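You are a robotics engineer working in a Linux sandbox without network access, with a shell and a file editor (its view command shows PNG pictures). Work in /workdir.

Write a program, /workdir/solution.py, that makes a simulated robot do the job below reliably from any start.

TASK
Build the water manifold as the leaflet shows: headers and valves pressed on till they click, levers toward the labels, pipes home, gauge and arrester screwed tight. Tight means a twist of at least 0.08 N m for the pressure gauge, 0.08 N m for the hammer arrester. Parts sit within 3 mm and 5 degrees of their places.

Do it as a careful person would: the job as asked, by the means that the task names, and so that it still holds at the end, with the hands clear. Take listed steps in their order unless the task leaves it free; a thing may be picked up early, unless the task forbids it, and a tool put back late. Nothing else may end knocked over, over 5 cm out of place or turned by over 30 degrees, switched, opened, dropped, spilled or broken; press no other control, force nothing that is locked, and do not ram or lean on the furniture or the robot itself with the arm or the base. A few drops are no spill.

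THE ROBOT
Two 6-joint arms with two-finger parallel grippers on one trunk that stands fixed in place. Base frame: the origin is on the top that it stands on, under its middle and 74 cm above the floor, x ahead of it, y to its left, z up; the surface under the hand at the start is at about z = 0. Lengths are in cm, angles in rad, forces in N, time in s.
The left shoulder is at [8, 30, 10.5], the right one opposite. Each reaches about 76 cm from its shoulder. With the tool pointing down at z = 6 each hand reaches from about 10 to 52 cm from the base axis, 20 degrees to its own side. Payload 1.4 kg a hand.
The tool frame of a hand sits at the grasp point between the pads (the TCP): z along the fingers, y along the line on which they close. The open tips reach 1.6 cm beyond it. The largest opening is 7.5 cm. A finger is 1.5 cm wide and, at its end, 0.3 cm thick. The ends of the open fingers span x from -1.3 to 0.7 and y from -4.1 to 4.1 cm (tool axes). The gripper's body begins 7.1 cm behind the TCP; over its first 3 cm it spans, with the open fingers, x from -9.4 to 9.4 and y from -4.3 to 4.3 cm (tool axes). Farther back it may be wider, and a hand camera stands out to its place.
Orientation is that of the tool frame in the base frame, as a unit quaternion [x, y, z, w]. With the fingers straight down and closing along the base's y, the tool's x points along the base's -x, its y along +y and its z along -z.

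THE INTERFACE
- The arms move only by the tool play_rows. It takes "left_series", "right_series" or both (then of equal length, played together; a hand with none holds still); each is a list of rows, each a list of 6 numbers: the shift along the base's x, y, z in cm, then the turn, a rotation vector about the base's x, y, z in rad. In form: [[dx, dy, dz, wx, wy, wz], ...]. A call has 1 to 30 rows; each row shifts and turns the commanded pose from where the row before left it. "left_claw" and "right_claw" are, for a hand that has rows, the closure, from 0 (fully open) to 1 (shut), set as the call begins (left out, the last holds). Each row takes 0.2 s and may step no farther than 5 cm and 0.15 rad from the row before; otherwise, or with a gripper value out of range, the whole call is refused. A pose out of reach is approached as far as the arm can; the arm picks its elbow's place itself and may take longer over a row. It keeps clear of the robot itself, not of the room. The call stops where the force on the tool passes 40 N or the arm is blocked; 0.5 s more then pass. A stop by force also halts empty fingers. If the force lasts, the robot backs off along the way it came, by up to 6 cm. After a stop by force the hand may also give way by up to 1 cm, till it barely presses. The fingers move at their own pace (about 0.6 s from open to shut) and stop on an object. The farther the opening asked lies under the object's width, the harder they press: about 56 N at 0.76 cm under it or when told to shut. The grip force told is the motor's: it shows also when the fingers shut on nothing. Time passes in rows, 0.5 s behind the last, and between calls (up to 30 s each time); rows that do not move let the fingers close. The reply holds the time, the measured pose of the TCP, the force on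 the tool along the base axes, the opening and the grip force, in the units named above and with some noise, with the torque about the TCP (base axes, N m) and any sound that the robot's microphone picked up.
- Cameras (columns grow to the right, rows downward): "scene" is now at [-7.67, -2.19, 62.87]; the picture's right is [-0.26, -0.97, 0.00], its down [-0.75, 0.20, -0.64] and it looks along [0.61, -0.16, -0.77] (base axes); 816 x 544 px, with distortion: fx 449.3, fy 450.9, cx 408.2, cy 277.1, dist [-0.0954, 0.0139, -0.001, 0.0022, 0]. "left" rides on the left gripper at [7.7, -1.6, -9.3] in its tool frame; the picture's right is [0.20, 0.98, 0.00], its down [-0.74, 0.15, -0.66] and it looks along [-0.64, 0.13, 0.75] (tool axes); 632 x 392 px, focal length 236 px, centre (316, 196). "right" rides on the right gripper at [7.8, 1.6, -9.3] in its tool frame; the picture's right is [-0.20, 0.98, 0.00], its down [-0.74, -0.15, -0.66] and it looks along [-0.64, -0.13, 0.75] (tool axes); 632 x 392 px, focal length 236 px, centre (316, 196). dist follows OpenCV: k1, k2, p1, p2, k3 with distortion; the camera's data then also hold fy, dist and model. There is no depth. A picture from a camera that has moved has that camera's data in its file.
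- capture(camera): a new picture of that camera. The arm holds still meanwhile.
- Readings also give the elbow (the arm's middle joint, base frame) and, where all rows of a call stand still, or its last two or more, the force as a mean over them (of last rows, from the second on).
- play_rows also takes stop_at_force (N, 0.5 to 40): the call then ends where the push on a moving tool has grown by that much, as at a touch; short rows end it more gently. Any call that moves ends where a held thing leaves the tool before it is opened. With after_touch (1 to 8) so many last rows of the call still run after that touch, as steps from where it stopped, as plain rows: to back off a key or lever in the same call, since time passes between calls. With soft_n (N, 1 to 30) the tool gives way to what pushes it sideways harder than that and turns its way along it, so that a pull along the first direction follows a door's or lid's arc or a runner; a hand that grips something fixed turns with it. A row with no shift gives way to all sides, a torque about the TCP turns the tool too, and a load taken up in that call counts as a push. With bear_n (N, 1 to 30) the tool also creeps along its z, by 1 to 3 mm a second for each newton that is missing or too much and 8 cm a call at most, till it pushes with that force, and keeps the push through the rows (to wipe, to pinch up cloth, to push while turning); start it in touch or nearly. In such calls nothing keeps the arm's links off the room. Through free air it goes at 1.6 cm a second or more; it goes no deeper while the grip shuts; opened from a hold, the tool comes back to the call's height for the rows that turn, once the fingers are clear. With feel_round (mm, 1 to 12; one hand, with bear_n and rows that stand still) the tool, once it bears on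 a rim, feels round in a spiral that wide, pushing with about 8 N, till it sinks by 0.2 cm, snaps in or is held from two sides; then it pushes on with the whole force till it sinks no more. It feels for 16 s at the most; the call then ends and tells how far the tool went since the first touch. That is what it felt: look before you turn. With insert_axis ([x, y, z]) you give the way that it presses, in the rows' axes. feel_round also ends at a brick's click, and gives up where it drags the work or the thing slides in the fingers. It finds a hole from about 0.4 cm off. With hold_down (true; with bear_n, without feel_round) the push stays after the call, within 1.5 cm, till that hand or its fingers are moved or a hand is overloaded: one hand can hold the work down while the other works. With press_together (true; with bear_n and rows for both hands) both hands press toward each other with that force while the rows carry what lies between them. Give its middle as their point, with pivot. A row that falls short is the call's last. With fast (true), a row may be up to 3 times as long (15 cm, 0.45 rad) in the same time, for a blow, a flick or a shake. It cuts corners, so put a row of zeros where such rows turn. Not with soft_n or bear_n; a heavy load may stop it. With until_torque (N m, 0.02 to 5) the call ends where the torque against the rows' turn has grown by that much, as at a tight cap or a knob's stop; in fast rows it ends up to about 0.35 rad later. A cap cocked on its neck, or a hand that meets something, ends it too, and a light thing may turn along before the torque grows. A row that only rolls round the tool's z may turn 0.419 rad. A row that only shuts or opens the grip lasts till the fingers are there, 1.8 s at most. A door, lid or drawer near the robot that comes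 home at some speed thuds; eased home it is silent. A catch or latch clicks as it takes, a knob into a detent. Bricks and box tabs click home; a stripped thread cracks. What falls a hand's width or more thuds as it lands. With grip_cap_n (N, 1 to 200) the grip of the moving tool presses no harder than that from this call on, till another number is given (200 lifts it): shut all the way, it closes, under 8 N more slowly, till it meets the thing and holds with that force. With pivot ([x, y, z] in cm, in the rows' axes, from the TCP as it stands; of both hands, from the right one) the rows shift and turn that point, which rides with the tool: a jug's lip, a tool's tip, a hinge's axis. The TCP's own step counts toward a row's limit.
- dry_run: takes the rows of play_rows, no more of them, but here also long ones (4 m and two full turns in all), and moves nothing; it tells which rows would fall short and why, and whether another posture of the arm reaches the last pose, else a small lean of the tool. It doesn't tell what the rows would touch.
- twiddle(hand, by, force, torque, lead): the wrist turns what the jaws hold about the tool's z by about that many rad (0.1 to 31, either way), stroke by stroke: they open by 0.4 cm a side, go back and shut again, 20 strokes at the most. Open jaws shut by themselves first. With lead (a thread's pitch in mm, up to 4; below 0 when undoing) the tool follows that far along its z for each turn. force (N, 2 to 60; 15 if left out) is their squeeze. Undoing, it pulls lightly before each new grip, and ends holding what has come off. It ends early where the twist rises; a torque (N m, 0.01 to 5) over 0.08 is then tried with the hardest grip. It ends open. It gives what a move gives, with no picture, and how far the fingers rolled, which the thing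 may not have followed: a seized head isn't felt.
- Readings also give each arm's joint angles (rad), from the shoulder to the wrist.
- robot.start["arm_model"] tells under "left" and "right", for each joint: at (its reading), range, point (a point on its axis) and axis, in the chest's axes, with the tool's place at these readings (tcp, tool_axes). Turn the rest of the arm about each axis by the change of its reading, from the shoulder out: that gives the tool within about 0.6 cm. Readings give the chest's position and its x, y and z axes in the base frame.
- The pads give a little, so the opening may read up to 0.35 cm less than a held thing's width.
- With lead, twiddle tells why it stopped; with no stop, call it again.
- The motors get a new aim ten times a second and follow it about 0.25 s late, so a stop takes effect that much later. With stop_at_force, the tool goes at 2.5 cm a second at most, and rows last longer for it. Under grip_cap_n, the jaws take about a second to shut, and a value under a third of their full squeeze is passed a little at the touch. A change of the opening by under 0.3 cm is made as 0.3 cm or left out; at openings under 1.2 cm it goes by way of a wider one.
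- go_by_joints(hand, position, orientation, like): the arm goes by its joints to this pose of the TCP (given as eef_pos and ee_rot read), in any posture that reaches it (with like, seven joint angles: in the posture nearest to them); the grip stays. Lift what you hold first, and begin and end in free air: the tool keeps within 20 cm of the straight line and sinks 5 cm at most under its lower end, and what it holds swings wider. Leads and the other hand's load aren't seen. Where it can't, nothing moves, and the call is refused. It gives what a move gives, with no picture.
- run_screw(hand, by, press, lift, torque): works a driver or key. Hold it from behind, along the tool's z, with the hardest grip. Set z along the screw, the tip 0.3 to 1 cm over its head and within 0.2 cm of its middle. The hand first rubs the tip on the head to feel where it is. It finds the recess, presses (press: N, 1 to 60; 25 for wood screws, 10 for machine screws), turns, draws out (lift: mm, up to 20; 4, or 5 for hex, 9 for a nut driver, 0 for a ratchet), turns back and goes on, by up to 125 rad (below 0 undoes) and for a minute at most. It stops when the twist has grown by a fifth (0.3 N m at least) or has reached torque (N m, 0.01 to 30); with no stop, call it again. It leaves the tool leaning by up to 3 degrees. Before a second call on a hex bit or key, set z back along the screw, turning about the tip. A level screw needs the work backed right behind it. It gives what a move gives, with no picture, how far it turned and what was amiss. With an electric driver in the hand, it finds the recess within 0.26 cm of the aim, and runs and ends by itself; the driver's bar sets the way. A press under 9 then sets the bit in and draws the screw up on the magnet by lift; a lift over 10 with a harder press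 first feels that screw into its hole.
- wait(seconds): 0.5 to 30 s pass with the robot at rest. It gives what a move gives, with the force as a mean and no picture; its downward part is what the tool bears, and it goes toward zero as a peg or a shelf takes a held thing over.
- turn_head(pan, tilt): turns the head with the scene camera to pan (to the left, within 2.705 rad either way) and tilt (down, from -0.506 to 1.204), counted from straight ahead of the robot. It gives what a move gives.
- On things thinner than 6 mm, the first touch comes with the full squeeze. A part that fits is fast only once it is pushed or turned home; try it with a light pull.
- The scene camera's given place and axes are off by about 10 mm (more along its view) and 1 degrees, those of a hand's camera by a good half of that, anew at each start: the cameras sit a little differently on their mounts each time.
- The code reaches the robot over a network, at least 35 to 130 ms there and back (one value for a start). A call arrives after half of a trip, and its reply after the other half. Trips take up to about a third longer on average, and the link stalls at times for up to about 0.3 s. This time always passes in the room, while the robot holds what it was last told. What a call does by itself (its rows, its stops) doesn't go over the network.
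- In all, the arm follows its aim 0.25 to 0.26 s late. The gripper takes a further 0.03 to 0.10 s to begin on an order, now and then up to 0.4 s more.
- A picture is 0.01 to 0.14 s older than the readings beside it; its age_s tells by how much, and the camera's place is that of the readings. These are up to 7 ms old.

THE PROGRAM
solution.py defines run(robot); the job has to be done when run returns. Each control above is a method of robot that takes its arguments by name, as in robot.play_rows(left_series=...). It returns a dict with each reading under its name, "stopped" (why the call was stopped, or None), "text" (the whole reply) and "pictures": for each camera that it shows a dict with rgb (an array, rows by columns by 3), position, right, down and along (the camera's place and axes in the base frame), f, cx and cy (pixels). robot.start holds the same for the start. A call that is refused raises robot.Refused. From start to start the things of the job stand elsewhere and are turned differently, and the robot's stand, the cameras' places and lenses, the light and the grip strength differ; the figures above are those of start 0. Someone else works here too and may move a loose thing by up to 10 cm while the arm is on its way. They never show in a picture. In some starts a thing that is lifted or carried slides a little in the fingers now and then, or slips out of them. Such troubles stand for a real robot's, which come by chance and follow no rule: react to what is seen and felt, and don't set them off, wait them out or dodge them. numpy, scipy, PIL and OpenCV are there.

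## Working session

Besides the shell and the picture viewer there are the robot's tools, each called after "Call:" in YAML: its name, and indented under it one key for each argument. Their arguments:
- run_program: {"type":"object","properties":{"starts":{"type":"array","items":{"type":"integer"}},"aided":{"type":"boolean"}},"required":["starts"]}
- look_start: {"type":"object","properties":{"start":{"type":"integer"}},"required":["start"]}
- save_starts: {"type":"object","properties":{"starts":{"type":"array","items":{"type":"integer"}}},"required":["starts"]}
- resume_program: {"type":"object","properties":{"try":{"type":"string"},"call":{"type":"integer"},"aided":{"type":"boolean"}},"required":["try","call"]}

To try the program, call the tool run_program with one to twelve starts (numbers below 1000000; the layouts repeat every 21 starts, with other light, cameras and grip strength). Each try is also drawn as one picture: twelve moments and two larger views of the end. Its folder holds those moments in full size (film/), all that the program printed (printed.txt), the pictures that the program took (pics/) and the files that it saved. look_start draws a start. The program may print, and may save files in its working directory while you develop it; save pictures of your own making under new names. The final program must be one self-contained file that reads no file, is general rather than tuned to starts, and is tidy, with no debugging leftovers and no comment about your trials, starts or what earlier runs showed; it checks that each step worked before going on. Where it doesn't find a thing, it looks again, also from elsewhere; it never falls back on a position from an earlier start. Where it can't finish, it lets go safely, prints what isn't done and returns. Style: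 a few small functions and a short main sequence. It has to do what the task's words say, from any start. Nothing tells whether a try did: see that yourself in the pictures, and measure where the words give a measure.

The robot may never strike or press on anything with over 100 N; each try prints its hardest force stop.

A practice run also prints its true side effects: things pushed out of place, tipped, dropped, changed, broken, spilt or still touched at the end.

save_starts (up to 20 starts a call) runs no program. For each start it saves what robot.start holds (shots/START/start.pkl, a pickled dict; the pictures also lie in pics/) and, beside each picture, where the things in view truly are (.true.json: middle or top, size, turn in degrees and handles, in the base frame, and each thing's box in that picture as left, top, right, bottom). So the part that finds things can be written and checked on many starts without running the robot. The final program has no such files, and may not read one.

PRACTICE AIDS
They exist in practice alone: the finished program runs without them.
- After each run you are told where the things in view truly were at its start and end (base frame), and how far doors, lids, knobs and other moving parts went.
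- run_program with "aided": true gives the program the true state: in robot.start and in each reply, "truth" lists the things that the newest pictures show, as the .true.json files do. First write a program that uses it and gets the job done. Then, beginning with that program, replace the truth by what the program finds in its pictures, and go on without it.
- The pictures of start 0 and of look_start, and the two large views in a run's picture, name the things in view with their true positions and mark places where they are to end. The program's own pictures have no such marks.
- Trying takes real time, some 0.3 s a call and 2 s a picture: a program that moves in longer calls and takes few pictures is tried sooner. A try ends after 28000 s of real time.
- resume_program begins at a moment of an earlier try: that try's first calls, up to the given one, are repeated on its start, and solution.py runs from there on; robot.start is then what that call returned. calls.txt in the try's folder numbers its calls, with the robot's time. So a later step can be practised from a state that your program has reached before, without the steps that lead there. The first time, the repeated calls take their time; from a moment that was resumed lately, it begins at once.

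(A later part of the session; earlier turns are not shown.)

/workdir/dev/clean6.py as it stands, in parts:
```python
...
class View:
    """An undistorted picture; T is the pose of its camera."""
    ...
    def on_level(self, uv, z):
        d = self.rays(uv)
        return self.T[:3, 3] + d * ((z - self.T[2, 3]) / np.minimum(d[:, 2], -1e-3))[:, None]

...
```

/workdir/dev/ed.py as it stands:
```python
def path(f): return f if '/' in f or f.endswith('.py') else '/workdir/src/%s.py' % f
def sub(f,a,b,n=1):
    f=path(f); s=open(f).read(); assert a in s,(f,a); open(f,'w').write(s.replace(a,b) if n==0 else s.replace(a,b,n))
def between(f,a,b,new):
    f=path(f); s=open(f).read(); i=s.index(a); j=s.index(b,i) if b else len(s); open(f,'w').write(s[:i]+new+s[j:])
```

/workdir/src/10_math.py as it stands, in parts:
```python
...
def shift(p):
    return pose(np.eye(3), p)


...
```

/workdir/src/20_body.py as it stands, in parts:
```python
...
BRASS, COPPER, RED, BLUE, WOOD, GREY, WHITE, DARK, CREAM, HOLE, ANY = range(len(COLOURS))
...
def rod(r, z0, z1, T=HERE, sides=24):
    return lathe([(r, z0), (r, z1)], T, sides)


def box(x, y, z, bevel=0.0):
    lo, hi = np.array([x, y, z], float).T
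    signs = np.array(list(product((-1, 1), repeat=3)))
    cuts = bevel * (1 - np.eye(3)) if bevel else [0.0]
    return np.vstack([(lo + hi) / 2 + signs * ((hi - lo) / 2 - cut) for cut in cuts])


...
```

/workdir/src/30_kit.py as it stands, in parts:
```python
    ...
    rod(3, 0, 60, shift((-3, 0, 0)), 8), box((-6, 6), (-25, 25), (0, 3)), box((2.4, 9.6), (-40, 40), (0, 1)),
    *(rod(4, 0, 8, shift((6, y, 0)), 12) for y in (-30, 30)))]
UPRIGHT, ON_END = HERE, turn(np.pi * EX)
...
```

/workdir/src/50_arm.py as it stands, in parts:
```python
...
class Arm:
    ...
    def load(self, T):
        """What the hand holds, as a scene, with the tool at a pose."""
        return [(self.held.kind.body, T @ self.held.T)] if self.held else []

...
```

View /workdir/v/a.png

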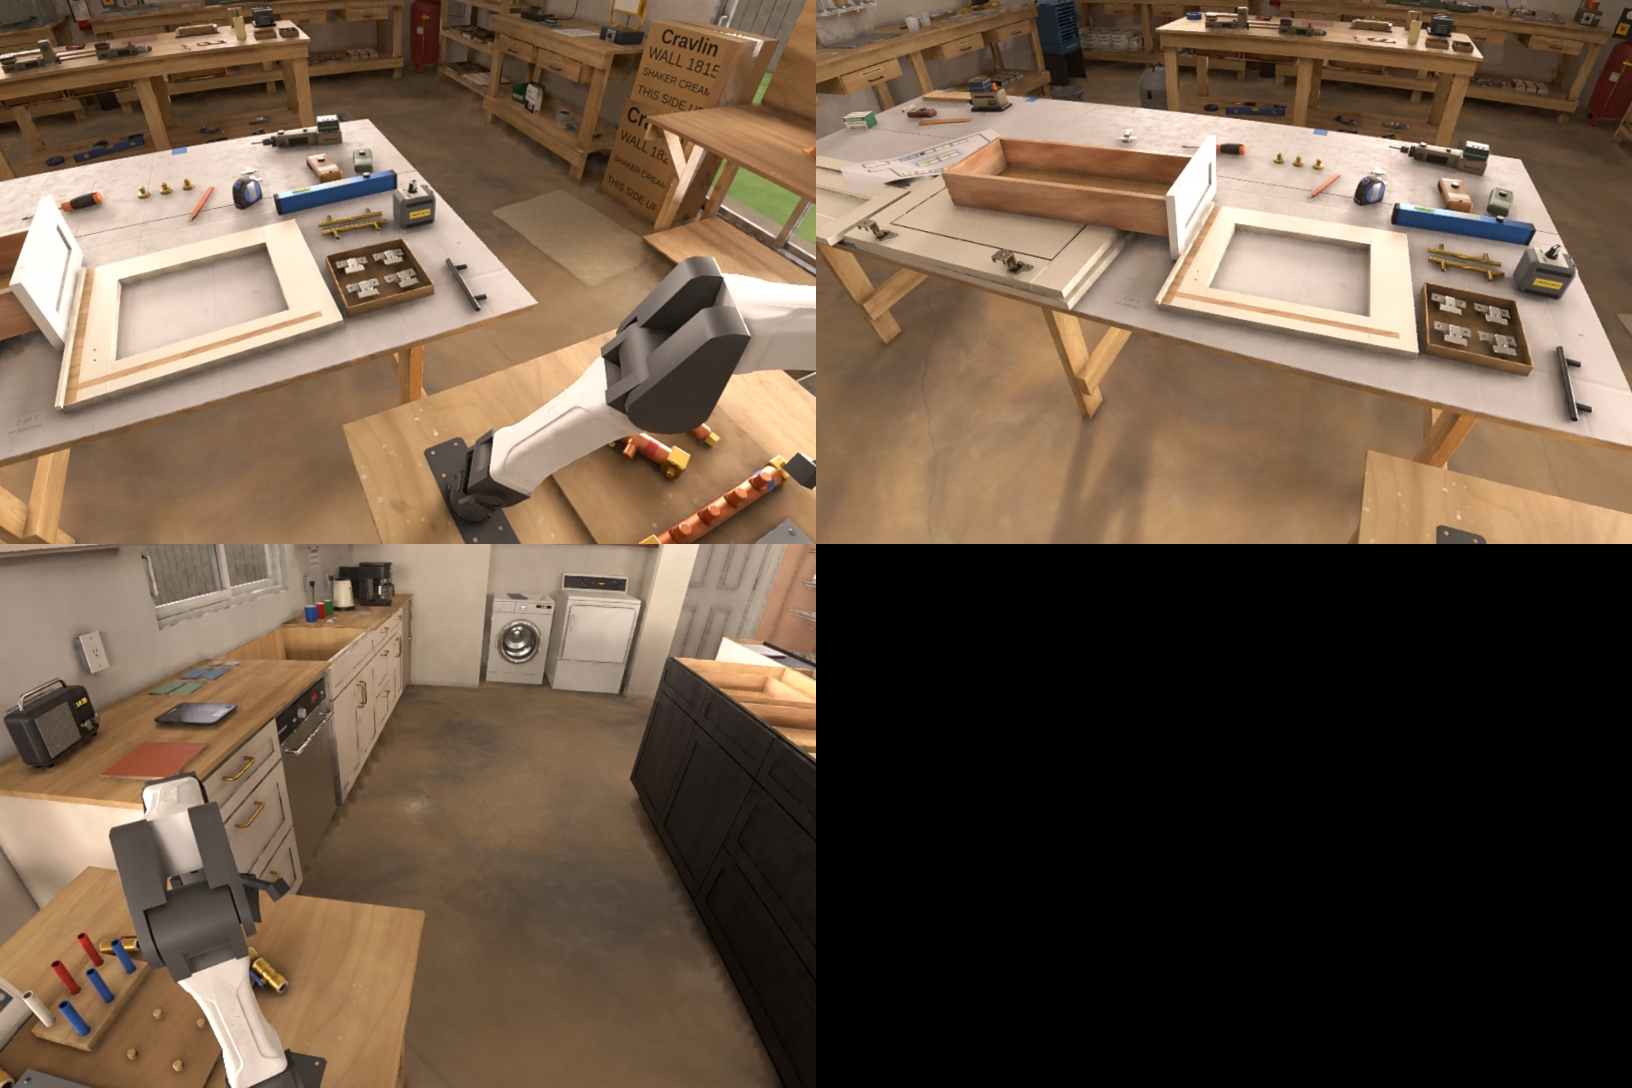

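```bash
cd /workdir/dev; cat > z8.py <<'E'
from dv2 import *
D='/workdir/runs/031_start35/pics/'
def pic(n):
    j=json.load(open(D+n+'.json')); j['rgb']=np.array(Image.open(D+n+'.png').convert('RGB')); return j
def und(j,uv):
    K=np.array([[j['f'],0,j['cx']-.5],[0,j['fy'],j['cy']-.5],[0,0,1]]); return cv2.undistortPoints(np.float64(uv)[:,None],K,np.float64(j['dist']),P=K)[:,0]
for n,uv,zs in (('007_scene',[(537,303),(0,460),(343,425),(415,210)],(0,7,10)),('011_scene',[(142,264),(0,250),(330,116),(424,367),(90,323),(815,210),(668,113)],(0,16))):
    j=pic(n); v=View(j)
    for z in zs: print(n,z,v.on_level(und(j,uv),z)[:,:2].round(0).tolist())
E
python3 z8.py; sed -n '/^def fixture_bodies/,/^@lru/p' ../src/30_kit.py
```

```text
007_scene 0 [[38.0, 62.0], [-65.0, 61.0], [-9.0, 49.0], [28.0, 107.0]]
007_scene 7 [[33.0, 56.0], [-60.0, 55.0], [-9.0, 45.0], [23.0, 97.0]]
007_scene 10 [[30.0, 54.0], [-57.0, 53.0], [-9.0, 43.0], [22.0, 92.0]]
011_scene 0 [[80.0, -97.0], [136.0, -96.0], [77.0, -264.0], [-7.0, -72.0], [75.0, -71.0], [-144.0, -175.0], [-135.0, -320.0]]
011_scene 16 [[57.0, -76.0], [99.0, -75.0], [55.0, -202.0], [-9.0, -57.0], [53.0, -56.0], [-113.0, -135.0], [-105.0, -244.0]]
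def fixture_bodies():
    """What comes with the plate, in its frame: table, board, pipe rack, pegs and leaflet."""
    top = BOARD_TOP - PLATE_TOP
    pegs = [(x, y) for x in (-12.5, -5) for y in (-24, -31, -38)] + [(-6, 38), (6, 38)]
    leaflet = [(x, y, z) for x, z in ((17.6, -PLATE_TOP), (30, 26), (42, -PLATE_TOP)) for y in (-21, 21)]
    return [Body([solid]) for solid in (
        (WOOD, box((-46, 38), (-58, 58), (-6, -PLATE_TOP))), (WOOD, box((-17.5, 17.5), (-44, 44), (-PLATE_TOP, top))),
        (WOOD, box((2.5, 13.5), (-39.5, -22.5), (top, top + 1.8))), (WHITE, np.array(leaflet)),
        *((WOOD, rod(0.65, top, top + 1.0, shift((x, y, 0)), 8)) for x, y in pegs))]


@lru_cache(None)
```

```bash
cd /workdir/dev; cat p3.py; ls ../runs/030_start79/ck*.pkl | wc -l; ls ../runs/027_start31/ck*.pkl | sort -V | head -3
```

```text
exec(open('/workdir/dev/p1.py').read().split("if __name__")[0])
from multiprocessing import Pool
def pose_from(t,k):
    yaw,tilt=t['yaw']*DEG,t['tilt']*DEG; h=lambda a:np.array([np.cos(a),np.sin(a),0])
    if k.family=='header':
        R=rot(EZ*(yaw+np.pi/2))
        if t['tilt']>45: R=R@rot(EY*-tilt)
    elif t['tilt']<20 or k.family in('gauge','pipe'): R=rot(EZ*(yaw+np.pi/2))@rot(EX*tilt)
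    elif k.family=='arrester': R=frame((0,0,0),h(yaw+np.pi/2)*np.sin(tilt)+EZ*np.cos(tilt),EZ)[:3,:3]
    else:
        def Rof(a):
            z=h(a)*np.sin(tilt)+EZ*np.cos(tilt); y=unit(-EZ+z*z[2]); return np.column_stack([np.cross(y,z),y,z])@rot(EZ*-15*DEG)
        def e(a): y=-Rof(a)[:,1]; return abs((np.arctan2(y[1],y[0])-yaw+np.pi)%(2*np.pi)-np.pi)
        R=Rof(min(np.arange(0,360,2)*DEG,key=e))
    return pose(R,np.array(t['centre'])-R@k.body.mid)
def layout(s):
    b=load_ck('/workdir/runs/016_start1/'+sorted(f for f in os.listdir('/workdir/runs/016_start1') if f.startswith('ck') and len(f)==8)[0]); b.plate=P0.copy(); b.vacated=[]; b.looks=[]; b.mounted=[]; b.loose=[]
    for a in b.arms: a.bias=np.zeros(6); a.base=HERE; a.width=OPEN; a.shunned=[]
    for t in truth(s)+truth(s+21):
        if t['name'] in [k.name for k in KINDS] and all(norm(p.place-t['centre'])>0.8 for p in b.loose):
            k=kind_of(t['name']); b.loose.append(Part(k,pose_from(t,k)))
    return b
def sim(s):
    b=layout(s); out=[]; n=0; cpu=time.process_time()
    def pick_(b,part,m): got.append((part,m))
    globals()['pick']=pick_; globals()['take_turn']=globals()['travel']=lambda *a:None; globals()['LOG']=lambda *a:out.append(str(a[:5]))
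    for a in b.arms: a.set_width=a.arrive=a.lower=a.slide=lambda *x:None
    for p in b.loose: p.sure=True
    for step in STEPS:
        for _ in range(12):
            seats={}
            for seat in step:
                if seat not in b.mounted and any(p.kind is seat.kind for p in b.loose): seats.setdefault(seat.kind,seat)
            if not seats: break
            got=[]
            try: fetch(b,seats)
            except Setback as e: out.append(str(e)); b.loose=[p for p in b.loose if p.sure]; continue
            if not got: out.append('SHOVED'); [setattr(p,'sure',True) for p in b.loose]; continue
            part,m=got[0]; n+=m.steps
            if part.kind not in seats: out.append('ASIDE %s %s %s'%(part.kind.name[:9],part.place.round(0),desc(m))); part.T=m.goal; continue
            if m.cost>3.5 or '-v' in sys.argv: out.append('%s %s %s'%(part.kind.name[:6],part.place.round(0),desc(m)))
            b.loose.remove(part); b.add(seats[part.kind])
    return '%d grips %d cpu %.0f: '%(s,n,time.process_time()-cpu)+'; '.join(out)
if __name__=='__main__':
    with Pool(2) as P:
        for r in P.imap(sim,[int(a) for a in sys.argv[1:] if a[0]!='-'] or range(21)): print(r)
42
../runs/027_start31/ck65.pkl
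../runs/027_start31/ck88.pkl
../runs/027_start31/ck125.pkl
```

```bash
cd /workdir/dev; sed -i 's/b.plate=P0.copy(); b.vacated/b.site=b.plate=P0.copy(); b.vacated/' p3.py; time python3 p3.py > /tmp/cov0.txt 2>&1; python3 - <<'E'
from ed import *
f='30_kit'
sub(f,'"""What comes with the plate, in its frame: table, board, pipe rack, pegs and leaflet."""','"""What stands round the plate, in its frame: table, board, pipe rack, leaflet, side table, counter and pegs."""')
sub(f,'''(WHITE, np.array(leaflet)),
''','''(WHITE, np.array(leaflet)),
        (ANY, box((-50, 0), (63, 95), (-6, 9))), (ANY, box((17, 45), (-95, -63), (-6, 16))),
''')
sub(f,'''    *(rod(4, 0, 8, shift((6, y, 0)), 12) for y in (-30, 30)))]''','''    rod(4.5, 0, 11, sides=12), *(rod(4, 0, 8, shift((6, y, 0)), 12) for y in (-30, 30)))]''')
E
time python3 p3.py > /tmp/cov1.txt 2>&1; paste -d'\n' /tmp/cov0.txt /tmp/cov1.txt | sed -E 's/ +/ /g; s/\[ /[/g; s/ h\[[^]]*\] w[0-9./]+//g' | cut -c1-260
```

```text
Still running in the background as job /tmp/bash_jobs.1000/4235b37a0e42 (pid 16023).
```

```bash
cd /workdir; ls /tmp/bash_jobs.1000/4235b37a0e42; cat /tmp/bash_jobs.1000/4235b37a0e42/rc; cat /tmp/bash_jobs.1000/4235b37a0e42/stdout | head -100; cat /tmp/bash_jobs.1000/4235b37a0e42/stderr | tail -20; ps aux | grep p3 | head
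```

```text
pid
stderr
stdout
waiter

real	12m40.133s
user	23m45.501s
sys	0m17.750s
agent    16192  0.0  0.0   4320  2680 ?        S    17:33   0:00 grep p3cat: /tmp/bash_jobs.1000/4235b37a0e42/rc: No such file or directory
```

```bash
cd /workdir; cat src/30_kit.py; cat dev/p3.py; nproc
```

```text
# ---------------------------------------------------------------- the kit
# A part's frame has its origin under the part and is turned as the part sits on the plate: x away from the
# labels, y toward the inlets. The plate's frame has its origin in the middle of its top.

PITCH = 5.5
BOARD_TOP, PLATE_TOP = 0.9, 1.8
COLD_ROW, HOT_ROW, FIRST_OUTLET = -3.5, 6.5, 8.8
RACK_HOLES = [(x, y, BOARD_TOP - PLATE_TOP) for x in (4.5, 11.5) for y in (-25, -31, -37)]


def stud_at(outlets):
    return -PITCH * (outlets - 1) - 6.3


def header_body(band, outlets):
    axis, stud = shift(1.6 * EZ) @ ALONG_Y, stud_at(outlets)
    solids = [(COPPER, rod(1.4, stud + 4.6, 2.8, axis)), (band, rod(1.4, stud + 3.0, stud + 4.6, axis)),
              (COPPER, rod(1.4, stud + 1.4, stud + 3.0, axis)), (COPPER, rod(1.1, 5.6, 7.6, axis)),
              (BRASS, box((-1.6, 1.6), (2.8, 5.6), (0, 3.2), 0.2)),
              (BRASS, box((-1.6, 1.6), (stud - 1.4, stud + 1.4), (0, 3.2), 0.2)),
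              (BRASS, rod(0.47, 3.2, 4.35, shift(stud * EY), 16))]
    for k in range(outlets):
        at = shift(-PITCH * k * EY)
        solids += [(COPPER, lathe([(0.78, 3.35), (0.78, 5.5), (0.68, 5.6)], at, 16)), (COPPER, rod(1, 2, 3.35, at, 16))]
    return Body(solids)


def valve_body(lever):
    return Body([(WHITE, rod(1.15, 0, 0.3)), (WHITE, rod(1.15, 6.5, 6.8)),
                 (BRASS, rod(1.16, 0.3, 2.4)), (BRASS, rod(1.16, 4.4, 6.5)),
                 (BRASS, lathe([(1.0, 2.4), (1.1, 3.4), (1.0, 4.4)], sides=16)),
                 (BRASS, rod(0.5, -1.8, -0.9, shift(3.4 * EZ) @ ALONG_X, 12)),
                 (lever, box((-2.22, -1.8), (-0.7, 0.7), (2.7, 6.4), 0.12))], spin=0.2)


def pipe_body(colour):
    return Body([(colour, rod(0.787, 0, 9)), *((HOLE, rod(0.56, z - 0.005, z + 0.005)) for z in (0, 9))])


def plate_body():
    def label(colour, x, y, height, width):
        return colour, box((x - height / 2, x + height / 2), (y - width / 2, y + width / 2), (-0.01, 0.005))

    solids = [(GREY, box((-10, 10), (-18, 18), (-0.4, 0)))]
    for row, outlets, colour in ((COLD_ROW, 4, BLUE), (HOT_ROW, 2, RED)):
        stud = FIRST_OUTLET + stud_at(outlets)
        solids += [label(CREAM, row - 3.8, FIRST_OUTLET - PITCH * k, 1.85, 4.65) for k in range(outlets)]
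        solids += [label(colour, row - 3.8, stud, 2.0, 5.0)]
        prong = [(1.45, 0), (1.95, 0), (1.45, 2.13), (1.7, 2.72), (1.95, 2.72)]
        for y, side in product((FIRST_OUTLET + 2.2, stud + 2.0), (-1, 1)):
            solids.append((WHITE, np.array([(row + side * x, y + b, z) for x, z in prong for b in (-0.58, 0.58)])))
    return Body(solids)


def fixture_bodies():
    """What stands round the plate, in its frame: table, board, pipe rack, leaflet, side table, counter and pegs."""
    top = BOARD_TOP - PLATE_TOP
    pegs = [(x, y) for x in (-12.5, -5) for y in (-24, -31, -38)] + [(-6, 38), (6, 38)]
    leaflet = [(x, y, z) for x, z in ((17.6, -PLATE_TOP), (30, 26), (42, -PLATE_TOP)) for y in (-21, 21)]
    return [Body([solid]) for solid in (
        (WOOD, box((-46, 38), (-58, 58), (-6, -PLATE_TOP))), (WOOD, box((-17.5, 17.5), (-44, 44), (-PLATE_TOP, top))),
        (WOOD, box((2.5, 13.5), (-39.5, -22.5), (top, top + 1.8))), (WHITE, np.array(leaflet)),
        (ANY, box((-50, 0), (63, 95), (-6, 9))), (ANY, box((17, 45), (-95, -63), (-6, 16))),
        *((WOOD, rod(0.65, top, top + 1.0, shift((x, y, 0)), 8)) for x, y in pegs))]


@lru_cache(None)
def finger_body(width):
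    """The fingers and the palm, in the tool's frame."""
    levels = ((1.6, 0, 0.3, -0.43), (-0.74, 0.03, 0.66, -2.37), (-5.2, 0.42, 2.45, -6.7), (-6.1, 0.45, 2.45, -7.7))
    solids = []
    for side in (-1, 1):
        rings = [[(x, side * (width / 2 + y), z) for x in (0.7, back) for y in ys] for z, *ys, back in levels]
        solids += [(DARK, np.array(a + b)) for a, b in zip(rings, rings[1:])]
    return Body(solids + [(ANY, box((-9.4, 0.75), (-width / 2 - 2.5, -width / 2 + 2.5), (-7.4, -6.2))),
                          (ANY, box((-9.4, -4), (width / 2 - 2.5, width / 2 + 2.5), (-7.4, -6.2))),
                          (ANY, box((-7.5, -1.2), (-4.9, 4.9), (-10.1, -7)))])


@lru_cache(None)
def hand_body(width):
    """All of the hand, with its camera and wrist."""
    return Body(finger_body(width).solids + [(ANY, box((6, 9.4), (-3.2, 3.2), (-13, -7.1))),
                                             (ANY, box((-8.5, 9.4), (-3.2, 3.2), (-15, -11))),
                                             (ANY, rod(4, -20.5, -15, shift(WRIST[0] * EX), 8))])


@dataclass(eq=False)
class Kind:
    """A sort of part: its shape, the colour to look for, and the ways in which it may rest."""
    name: str
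    family: str
    body: Body
    key: int
    rests: tuple
    weight: float
    round: bool = False


FIXTURES = fixture_bodies()
LINKS = [Body([(DARK, rod(radius, -3.5, length + 3.5, sides=8))])
         for radius, length in ((4.2, 7), (4.2, UPPER), (4.2, FORE), (4.2, 7.4), (3.2, 6))]
TRUNK = [(Body([(DARK, solid)]), HERE) for solid in (
    rod(3, 0, 60, shift((-3, 0, 0)), 8), box((-6, 6), (-25, 25), (0, 3)), box((2.4, 9.6), (-40, 40), (0, 1)),
    rod(4.5, 0, 11, sides=12), *(rod(4, 0, 8, shift((6, y, 0)), 12) for y in (-30, 30)))]
UPRIGHT, ON_END = HERE, turn(np.pi * EX)
HEADER_RESTS = (UPRIGHT, ALONG_X, inv(ALONG_X))
SHAKY = (ON_END, *(turn(roll * DEG * EY) @ ALONG_Y for roll in (-90, 90)))  # too unsteady to put a part down in
DROOP = 13 * DEG  # how far the lever of a lying valve hangs down
VALVE_RESTS = (*(turn(roll * EY) @ ALONG_Y for roll in (-DROOP, DROOP - np.pi)), UPRIGHT, *SHAKY)
LEANING = turn(58.5 * DEG * EY)  # the gauge on the edges of its nut and its case
NUT = (BRASS, rod(1.03, 0, 1.3))
PLATE = Kind("mounting plate", "plate", plate_body(), BLUE, (UPRIGHT,), 0)
COLD = Kind("cold water header", "header", header_body(BLUE, 4), BLUE, HEADER_RESTS, 6.3)
HOT = Kind("hot water header", "header", header_body(RED, 2), RED, HEADER_RESTS, 5.2)
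GAUGE = Kind("pressure gauge", "gauge", Body([
    (WHITE, rod(2.29, 4.5, 4.6, sides=36)), (DARK, rod(2.5, 2.4, 4.55, sides=36)), NUT,
    (BRASS, rod(0.52, 1.3, 2.4, sides=12))]), GREY, (UPRIGHT, ON_END, ALONG_X, LEANING), 1.4, True)
ARRESTER = Kind("hammer arrester", "arrester", Body([
    (COPPER, lathe([(0.8, 1.3), (1.24, 2.0), (1.24, 8.45), (0.37, 9.4)])), NUT]), COPPER, (ALONG_X, UPRIGHT), 1.6, True)
BLUE_VALVE, RED_VALVE = (Kind(name + " lever valve", "valve", valve_body(colour), BRASS, VALVE_RESTS, 1.3)
                         for name, colour in (("blue", BLUE), ("red", RED)))
BLUE_PIPE, RED_PIPE, WHITE_PIPE = (
    Kind(name + " plastic pipe", "pipe", pipe_body(colour), min(colour, GREY), (UPRIGHT, ALONG_X), 0.1, True)
    for name, colour in (("blue", BLUE), ("red", RED), ("white", WHITE)))


exec(open('/workdir/dev/p1.py').read().split("if __name__")[0])
from multiprocessing import Pool
def pose_from(t,k):
    yaw,tilt=t['yaw']*DEG,t['tilt']*DEG; h=lambda a:np.array([np.cos(a),np.sin(a),0])
    if k.family=='header':
        R=rot(EZ*(yaw+np.pi/2))
        if t['tilt']>45: R=R@rot(EY*-tilt)
    elif t['tilt']<20 or k.family in('gauge','pipe'): R=rot(EZ*(yaw+np.pi/2))@rot(EX*tilt)
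    elif k.family=='arrester': R=frame((0,0,0),h(yaw+np.pi/2)*np.sin(tilt)+EZ*np.cos(tilt),EZ)[:3,:3]
    else:
        def Rof(a):
            z=h(a)*np.sin(tilt)+EZ*np.cos(tilt); y=unit(-EZ+z*z[2]); return np.column_stack([np.cross(y,z),y,z])@rot(EZ*-15*DEG)
        def e(a): y=-Rof(a)[:,1]; return abs((np.arctan2(y[1],y[0])-yaw+np.pi)%(2*np.pi)-np.pi)
        R=Rof(min(np.arange(0,360,2)*DEG,key=e))
    return pose(R,np.array(t['centre'])-R@k.body.mid)
def layout(s):
    b=load_ck('/workdir/runs/016_start1/'+sorted(f for f in os.listdir('/workdir/runs/016_start1') if f.startswith('ck') and len(f)==8)[0]); b.site=b.plate=P0.copy(); b.vacated=[]; b.looks=[]; b.mounted=[]; b.loose=[]
    for a in b.arms: a.bias=np.zeros(6); a.base=HERE; a.width=OPEN; a.shunned=[]
    for t in truth(s)+truth(s+21):
        if t['name'] in [k.name for k in KINDS] and all(norm(p.place-t['centre'])>0.8 for p in b.loose):
            k=kind_of(t['name']); b.loose.append(Part(k,pose_from(t,k)))
    return b
def sim(s):
    b=layout(s); out=[]; n=0; cpu=time.process_time()
    def pick_(b,part,m): got.append((part,m))
    globals()['pick']=pick_; globals()['take_turn']=globals()['travel']=lambda *a:None; globals()['LOG']=lambda *a:out.append(str(a[:5]))
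    for a in b.arms: a.set_width=a.arrive=a.lower=a.slide=lambda *x:None
    for p in b.loose: p.sure=True
    for step in STEPS:
        for _ in range(12):
            seats={}
            for seat in step:
                if seat not in b.mounted and any(p.kind is seat.kind for p in b.loose): seats.setdefault(seat.kind,seat)
            if not seats: break
            got=[]
            try: fetch(b,seats)
            except Setback as e: out.append(str(e)); b.loose=[p for p in b.loose if p.sure]; continue
            if not got: out.append('SHOVED'); [setattr(p,'sure',True) for p in b.loose]; continue
            part,m=got[0]; n+=m.steps
            if part.kind not in seats: out.append('ASIDE %s %s %s'%(part.kind.name[:9],part.place.round(0),desc(m))); part.T=m.goal; continue
            if m.cost>3.5 or '-v' in sys.argv: out.append('%s %s %s'%(part.kind.name[:6],part.place.round(0),desc(m)))
            b.loose.remove(part); b.add(seats[part.kind])
    return '%d grips %d cpu %.0f: '%(s,n,time.process_time()-cpu)+'; '.join(out)
if __name__=='__main__':
    with Pool(2) as P:
        for r in P.imap(sim,[int(a) for a in sys.argv[1:] if a[0]!='-'] or range(21)): print(r)
2
```

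```bash
cd /workdir; cut -c1-260 /tmp/cov0.txt; cat src/70_plan.py
```

```text
0 grips 25 cpu 67: 
1 grips 28 cpu 67: 
2 grips 28 cpu 60: 
3 grips 29 cpu 61: 
4 grips 28 cpu 59: red le [ 54. -52.   2.] right steps 3 h[-0.5 -0.1  3. ] w4.0/5.4 tilt 19->18 to [21.  7.  2.] up0 cost 5.6
5 grips 30 cpu 139: ASIDE blue leve [ 31. -34.   4.] right steps 1 h[-0.5  0.1  3.9] w5.4/5.4 tilt 9->9 to [23. 10.  1.] up1 cost 0.5
6 grips 31 cpu 104: ASIDE white pla [ 48. -35.   5.] right steps 1 h[0.  0.  5.6] w3.6/3.6 tilt 9->9 to [23. 10.  1.] up1 cost 0.5
7 grips 31 cpu 103: ASIDE blue plas [ 41. -47.   5.] right steps 1 h[0.  0.  5.6] w3.6/3.6 tilt 9->9 to [23. 10.  1.] up1 cost 0.5; red le [ 51. -56.   1.] right steps 3 h[0.  0.  0.7] w3.4/4.3 tilt 27->27 to [ 22. -12.   2.] up0 cost 4.2; blue l [ 22. -37.   
8 grips 27 cpu 50: blue l [ 22. -46.   2.] right steps 2 h[-0.5 -0.1  3. ] w4.7/5.0 tilt 45->45 to [ 23. -25.   1.] up1 cost 5.1
9 grips 32 cpu 115: ASIDE red plast [ 48. -41.   5.] right steps 1 h[0.  0.  5.6] w3.6/3.6 tilt 9->9 to [23. 10.  1.] up1 cost 0.6; red le [ 53. -51.   2.] right steps 3 h[0.  0.  1.5] w2.9/4.3 tilt 18->18 to [ 16. -42.   1.] up0 cost 3.6
10 grips 27 cpu 57: blue l [ 15. -34.   1.] right steps 3 h[-0.5 -0.2  3.9] w5.4/5.4 tilt 29->29 to [ 22. -22.   2.] up0 cost 4.6
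11 grips 28 cpu 56: red le [ 54. -44.   2.] right steps 3 h[0.  0.  3.4] w7.4/7.5 tilt 12->14 to [21.  7.  2.] up0 cost 6.9
12 grips 27 cpu 57: red le [ 52. -38.   2.] right steps 3 h[0.  0.  1.5] w2.9/4.3 tilt 2->0 to [21.  7.  2.] up0 cost 4.1
13 grips 27 cpu 57: blue l [ 14. -33.   1.] right steps 3 h[-0.5 -0.2  3. ] w5.4/5.4 tilt 29->29 to [ 22. -12.   2.] up0 cost 6.8
14 grips 27 cpu 57: 
15 grips 30 cpu 56: blue l [ 22. -28.   2.] right steps 3 h[-0.5 -0.1  4.9] w4.4/5.4 tilt 10->9 to [21.  7.  2.] up0 cost 6.1
16 grips 27 cpu 55: blue l [ 16. -30.   2.] left steps 2 h[-0.5  0.1  4.9] w4.6/4.3 tilt 30->63 to [ 23. -21.   1.] up1 cost 5.8
17 grips 28 cpu 56: 
18 grips 28 cpu 54: blue l [ 37. -34.   2.] right steps 3 h[0.  0.  3.4] w7.4/7.5 tilt 21->23 to [22.  3.  2.] up0 cost 3.6; blue l [ 22. -44.   2.] right steps 2 h[-0.5 -0.1  3. ] w4.7/4.9 tilt 45->45 to [ 23. -20.   1.] up1 cost 4.4
19 grips 29 cpu 55: red le [ 53. -40.   2.] right steps 3 h[0.  0.  0.7] w2.9/4.3 tilt 18->18 to [21.  7.  2.] up0 cost 5.9
20 grips 27 cpu 55: blue l [ 26. -45.   2.] right steps 2 h[-0.5 -0.2  3.9] w4.9/5.4 tilt 37->54 to [ 14. -50.   0.] up1 cost 4.1
# ---------------------------------------------------------------- choosing grips

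LIFT, PLAY = 4.0, 0.3  # how far above a grip the hand starts; the least play between an open finger and a part
EYE = np.array([7.7, 0, -9.3])  # about where a hand's camera sits
SPINS = np.array([turn(k * 30 * DEG * EZ) for k in range(12)])


class Relief:
    """A scene as seen from above: at each level, how far each cell is from anything that reaches higher."""
    CORNER, CELL, SIZE = np.array([-8, -76, -0.15], np.float32), np.float32([0.2, 0.2, 0.15]), np.array([380, 680, 150])

    def __init__(self, scene):
        self.heights = np.zeros(self.SIZE[:2], np.float32)
        for body, T in scene:
            corners = self.cells(apply(T, body.verts))
            patch = tuple(slice(lo, hi + 1) for lo, hi in zip(corners.min(0)[:2], corners.max(0)[:2]))
            xy = self.CORNER[:2] + self.CELL[:2] * (np.moveaxis(np.mgrid[patch], 0, -1).reshape(-1, 2) + 0.5)
            eye = np.r_[xy.mean(0), 3000]
            far, _ = body.cast(apply(inv(T), eye), (np.c_[xy, 0 * xy[:, 0]] - eye) / 3000 @ T[:3, :3])
            self.heights[patch] = np.maximum(self.heights[patch], (3000 - far).reshape(self.heights[patch].shape))
        levels = self.CORNER[2] + self.CELL[2] * (np.arange(self.SIZE[2]) + 0.2)
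        self.free = np.stack([np.float16(np.minimum(cv2.distanceTransform(np.uint8(self.heights < z), cv2.DIST_L2, 5), 50))
                              for z in levels], -1)

    def cells(self, pts):
        return np.clip((np.float32(pts) - self.CORNER) / self.CELL, 0, self.SIZE - 1).astype(np.int32)

    def room(self, pts):
        """How far these points could move sideways before meeting something."""
        return (self.free[tuple(np.moveaxis(self.cells(pts), -1, 0))] - 0.5) * self.CELL[0]


def handles(kind):
    """Where a kind may be gripped: middle, closing line, width, cost, and whether it can be fitted by that grip."""
    def line(bearing):
        return rot(bearing * DEG * EZ)[:, 0]

    if kind.family == "header":
        outlets, middle = (4, -8.6) if kind is COLD else (2, -3.2)
        along = np.arange(0, 1 - PITCH * outlets, -PITCH / 2)
        return [*(((0, y, 1.6), EX, 2.8, 0.15 * abs(y - middle), abs(y - middle) < 3.5) for y in along),
                *(((0, y, 1.6), EZ, 2.8, 0.5 + 0.15 * abs(y - middle), False) for y in along[1::2]),
                *(((0, y, 4.6), EY, 1.56, 0.5 + 0.15 * abs(y - middle), False) for y in along[::2])]
    if kind.family == "valve":
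        return [((0, 0, 5.4), EY, 2.32, 0, True), ((0, 0, 3.4), EZ, 6.8, 2.5, False),
                *(((0, 0, 5.4), line(b), 2.32, 0.5, False) for b in (60, 120)),
                *(((0, 0, z), line(b), 2.32, cost, False) for z, cost in ((0.7, 1.5), (1.5, 0.8)) for b in (13, 50, 90, 130, 167)),
                *(((-0.53, -0.01 * b, z), line(b), 3.42, cost + abs(b) / 20 - 0.5, False) for b in (-25, -10, 10, 25)
                  for z, cost in ((3.0, 0.4), (3.9, 0), (4.9, 0), (5.9, 0.8)))]
    return {"gauge": [((0, 0, 3.5), EY, 5.0, 0, True), ((0, 0, 0.65), EY, 1.95, 0.6, False), ((0, 1.5, 3.5), EZ, 2.2, 1, False)],
            "arrester": [((0, 0, z), EY, 2.48, cost, z > 4) for z, cost in ((3.2, 0.4), (4.8, 0), (6.6, 0.1))],
            "pipe": [((0, 0, z), EY, 1.6, cost, z > 5) for z, cost in ((4, 0.2), (5.6, 0), (7.4, 0.1))]}[kind.family]


@lru_cache(None)
def hand_points(width):
    """Points all over a hand, closest together at the fingertips."""
    body = hand_body(round(width + 2 * PLAY, 2))
    grid = np.mgrid[-9:9.1:1.8, -5.4:5.5:1.8, -6.5:-15:-1.8].reshape(3, -1).T
    kept = [*body.verts[:48]]
    for p in np.vstack([body.verts, body.wire, grid[body.gap(grid) < 0]]):
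        if norm(np.array(kept) - p, axis=1).min() > 0.8 - 0.12 * p[2]:
            kept.append(p)
    return np.float32(np.unique(kept, axis=0))


@dataclass
class Grip:
    """A way to hold a part: the tool's pose in the part's frame, and the handle's middle and width. doubt is what
    it costs to fit the part by this grip."""
    T: np.ndarray
    middle: tuple
    width: float
    cost: float
    doubt: float


@lru_cache(None)
def grips(kind):
    """All the grips on a kind, in one list for each width."""
    found = {}
    for (middle, line, width, cost, fits), flip, lean, (depth, extra) in product(
            handles(kind), (1, -1), range(-180, 180, 9), ((-0.4, 0), (0.3, 0.3), (0.7, 0.5), (1.05, 1.2))):
        y = flip * line
        z = rot(lean * DEG * y) @ (EX if line is EZ else -EZ)
        T = frame(middle - depth * z, z, np.cross(y, z))
        sight = angle(T[:3, :3] @ EYE, EZ) / DEG
        poorly_seen = 8 * (sight < 25) + 1.5 * (sight > 66) if kind.family in ("pipe", "arrester") else 0
        if kind.body.gap(apply(T, hand_points(width)), 0.2).min() > 0.12:
            grip = Grip(T, middle, width, cost + extra, poorly_seen if fits and abs(lean) <= 45 else np.inf)
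            found.setdefault(width, []).append(grip)
    return list(found.values())


def placed(poses, pts):
    return pts @ np.float32(poses[:, :3, :3].transpose(0, 2, 1)) + np.float32(poses[:, None, :3, 3])


@lru_cache(999)
def handy_grips(kind, group, up):
    """Which grips of a group come from above and slide onto the part freely, when 'up' in its frame points up;
    and which of these wouldn't if the hand were a little off."""
    def free(tools):
        ok = np.arange(len(tools))
        for height in (0.8, 1.7, 2.8, LIFT):
            pts = placed(inv(R) @ backed(tools[ok], height), hand_points(some[0].width))
            ok = ok[kind.body.gap(pts.reshape(-1, 3), 0.2).reshape(pts.shape[:2]).min(1) > 0.1]
        return np.isin(np.arange(len(tools)), ok)

    some, R = grips(kind)[group], inv(frame((0, 0, 0), up, np.array([0.3, 0.5, 0.1])))
    tools = R @ np.array([grip.T for grip in some])
    handy = np.nonzero((tools[:, 2, 2] < -np.cos(64 * DEG)) & (abs(tools[:, 2, 1]) < 0.6))[0]
    handy = handy[free(tools[handy])]
    return handy, ~(free(tools[handy] @ shift(0.5 * EX)) & free(tools[handy] @ shift(-0.5 * EX)))


def same_poses(part):
    """The poses that a part can't be told apart in."""
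    flips = [HERE, turn(np.pi * EX, part.kind.body.mid)] if part.kind.family == "pipe" else [HERE]
    return [part.T @ flip @ spin for flip in flips for spin in (SPINS if part.kind.round else [HERE])]


def resting_places(bench, relief, part, makeshifts, aside):
    """Poses, with their costs, in which a part may be put down: on free and level spots, at hand or else aside. As a
    last resort it may be let go of just above such a spot, in one of the makeshift (turn, height) ways."""
    spots = apply(bench.site, [(x, y, 0) for x in (-22, -13.7, -7, -1.5, 4, 10) for y in range(-40, 51, 5)])
    spots[:, 2] = bench.ground(spots)
    costs = 0.15 * np.maximum(8 - relief.room(spots + EZ), 0) + 0.01 * norm(spots - part.place, axis=1)
    weight, middle = (0.06, (-7, 27, 0)) if aside else (0.02, (-12, -4, 0))
    costs += weight * norm(spots - apply(bench.site, middle), axis=1)
    costs += sum(3 * (norm((spots - place)[:, :2], axis=1) < 8) for place in bench.vacated)
    rests = [(R, 0, 0.5 * (R is not UPRIGHT)) for R in part.kind.rests if not any(R is shaky for shaky in SHAKY)]
    rests += [(pose(R), height, 70 + 10 * height) for R, height in makeshifts]
    body, found, used = part.kind.body, [], []
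    for k in np.argsort(costs):
        if len(found) < 66 * max(len(rests), 3) and sum(norm(spots[k] - spot) < 9 for spot in used) < 2:
            before = len(found)
            for (R, height, extra), spin in product(rests, SPINS):
                foot = np.r_[apply(R, body.mid)[:2], apply(R, body.verts)[:, 2].min() - height]
                T = shift(spots[k]) @ spin @ shift(-foot) @ R
                pts = apply(T, body.wire[::7]) * (1, 1, 0) + (spots[k, 2] + 0.3) * EZ
                if relief.room(pts).min() > 1.5 and (bench.ground(pts + 0.1 * (pts - spots[k])) == spots[k, 2]).all():
                    found.append((T, costs[k] + extra))
            used += [spots[k]] * (len(found) > before)
    return found


def elbow_room(arm, postures, hand):
    """How far a hand's points keep from its own upper arm and the stand, as the robot itself reckons it."""
    tools, (shoulder, elbow, *_) = links(arm.hand, postures)
    pts, along = placed(tools, hand), (elbow - shoulder)[:, None] / UPPER
    t = np.clip(((pts - shoulder[:, None]) * along).sum(2), 0, UPPER)
    upper = norm(pts - shoulder[:, None] - t[..., None] * along, axis=2) - np.interp(t, (1, 5), (5.0, 4.0))
    stand = [body.gap(pts.reshape(-1, 3), 0).reshape(t.shape) - 1 for body, _ in TRUNK[1:3]]
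    return np.min([upper, *stand], (0, 2))


def grip_costs(arm, relief, tools, width, least_leeway):
    """What each of these tool poses costs an arm, and how much wider than the part the fingers may open there."""
    cost, slack = np.full(len(tools), np.inf), np.zeros(len(tools))
    at, above = arm.posture_for(tools), arm.posture_for(backed(tools, LIFT))
    spare = np.minimum(leeway(at), leeway(above) + 0.03)
    ok = np.nonzero((spare > least_leeway) & (tools[:, 2, 2] < -np.cos(64 * DEG)) & (abs(tools[:, 2, 1]) < 0.6))[0]
    wrist = apply(arm.base, np.stack(links(arm.hand, at[ok] + arm.bias)[1][2:], 1))
    ok, hand = ok[relief.room(wrist - 5.2 * EZ).min(1) > 4.7], hand_points(width)
    margin = np.clip(-0.08 * hand[:, 2], 0, 0.7)
    for some in (slice(None, None, 7), slice(None)):
        room = (relief.room(placed(tools[ok], hand[some]) - margin[some, None] * np.float32(EZ)) - margin[some]).min(1)
        ok, room = ok[room > 0.1], room[room > 0.1]
    reach = norm(tools[ok, :2, 3] - (6, -30 * SIDE[arm.hand]), axis=1)
    cramp, near = np.zeros(len(ok)), reach < 25
    cramp[near] = np.maximum(3 - elbow_room(arm, at[ok][near], hand), 0)
    stretch = np.maximum(reach - 50, 0) / 4 + 8 * np.maximum(FORE_BEND + 0.7 - above[ok, 2], 0)
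    slack[ok] = 2 * PLAY + np.clip(room - PLAY, 0, 1.4)
    cost[ok] = (5 * np.maximum(0.25 - spare[ok], 0) + stretch + 0.5 * cramp ** 2 + 99 * (cramp > 3.8)
                + 1 / np.minimum(room + PLAY, 2) + sum(np.maximum(2 - 4 * norm(above[ok] - q, axis=1), 0) for q in arm.shunned))
    cost += 0.6 * (np.arccos(np.clip(-tools[:, 2, 2], -1, 1)) / (45 * DEG)) ** 2 + 3 * tools[:, 2, 1] ** 2
    return np.where(cost < 99, cost, np.inf), slack


def check_pose(bench, arm, tool, planned, width, part=None):
    """Makes sure that a tool pose, corrected from a planned one, is still within reach and clear of things."""
    change = step_between(planned, tool)
    if norm(change[:3]) > 0.7 or norm(change[3:]) > 0.08 or leeway(arm.posture_for(backed(tool, LIFT))) < -0.05:
        relief = Relief(bench.things(part)[1:] + TRUNK)
        if np.isinf(grip_costs(arm, relief, shift(0.2 * EZ) @ tool[None], width, -0.01)[0][0]):
            raise Setback("there is no room for the %s hand" % arm.hand)


def plan(bench, part, seat, holder=None):
    """The first move of the best way to get a part to its seat, by as many as three grips; None if there is none.
    With no seat it ends at a resting place. With a holder it begins with that arm's grip, and ends wherever it can."""
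    kind, relief = part.kind, Relief(bench.things(part)[1:] + TRUNK)
    starts = [part.T] if holder else same_poses(part)
    ends = same_poses(Part(kind, bench.plate @ seat.T))[:len(SPINS)] if seat else []
    makeshifts = [(part.T[:3, :3], 0.2), (part.T[:3, :3], 1)] if holder or not seat else []
    makeshifts += [(DOWN @ holder.held.T[:3, :3], 2)] if holder else []
    places = [(T, 0) for T in starts] + resting_places(bench, relief, part, makeshifts, not seat) + [(T, 0) for T in ends]
    number = np.arange(len(places))
    is_start, is_end = number < len(starts), number >= len(places) - len(ends)
    groups = [(arm, some, k) for arm in bench.arms for k, some in enumerate(grips(kind))]
    groups += [(holder, [replace(holder.grip, T=inv(holder.held.T))], None)] if holder else []
    ways, tables = [(arm, grip) for arm, some, _ in groups for grip in some], []
    for arm, some, k in groups:
        tools, table = np.array([grip.T for grip in some]), np.full((2, len(places), len(some)), np.inf, np.float32)
        for p, (T, extra) in enumerate(places):
            handy, snug = ([0], 0) if k is None else handy_grips(kind, k, tuple(T[2, :3].round(2)))
            least = (0.07 if is_start[p] or is_end[p] else 0.15) / (2 if k is None else 1)
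            table[:, p, handy] = grip_costs(arm, relief, shift(-0.25 * is_end[p] * EZ) @ T @ tools[handy], some[0].width, least)
            table[0, p, handy] += extra / 2 + snug
        tables.append(table)
    cost, slack = np.concatenate(tables, 2)
    cost += [grip.cost / 2 for _, grip in ways]
    cost[is_end] += [grip.doubt for _, grip in ways]
    cost[is_start] = np.where(cost[is_start] < 13, cost[is_start], np.inf)
    if holder:
        cost[0], cost[0, -1] = np.inf, 0
    moves = cheapest_moves(cost, is_start, np.where(is_end, 0, np.where(is_start | bool(seat and not holder), np.inf, 50)))
    for a, g, b in moves:
        arm, grip = ways[g]
        width, release = np.minimum(grip.width + slack[[a, b], g], OPEN).tolist()
        return SimpleNamespace(arm=arm, grip=grip, start=places[a][0], goal=places[b][0], final=is_end[b], width=width,
                               release=release, cost=cost[a, g], steps=len(moves))


def cheapest_moves(cost, is_start, finish):
    """The cheapest chain of (place, grip, next place); cost has a row for each place, and finish is the cost of ending there."""
    onward, tables = finish, []
    for _ in range(3):
        by_grip = (cost[np.isfinite(onward)] + onward[np.isfinite(onward), None]).min(0)
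        tables.append((onward, by_grip))
        from_place = (cost + by_grip).min(1) + 2
        onward = np.where(is_start, np.inf, np.minimum(finish, from_place))
    place, moves = np.argmin(np.where(is_start, from_place, np.inf)), []
    left = from_place[place] if is_start[place] else np.inf
    while left < finish[place]:
        onward, by_grip = tables.pop()
        grip = np.argmin(cost[place] + by_grip)
        moves.append((place, grip, np.argmin(cost[:, grip] + onward)))
        place = moves[-1][2]
        left = onward[place]
    return moves
```

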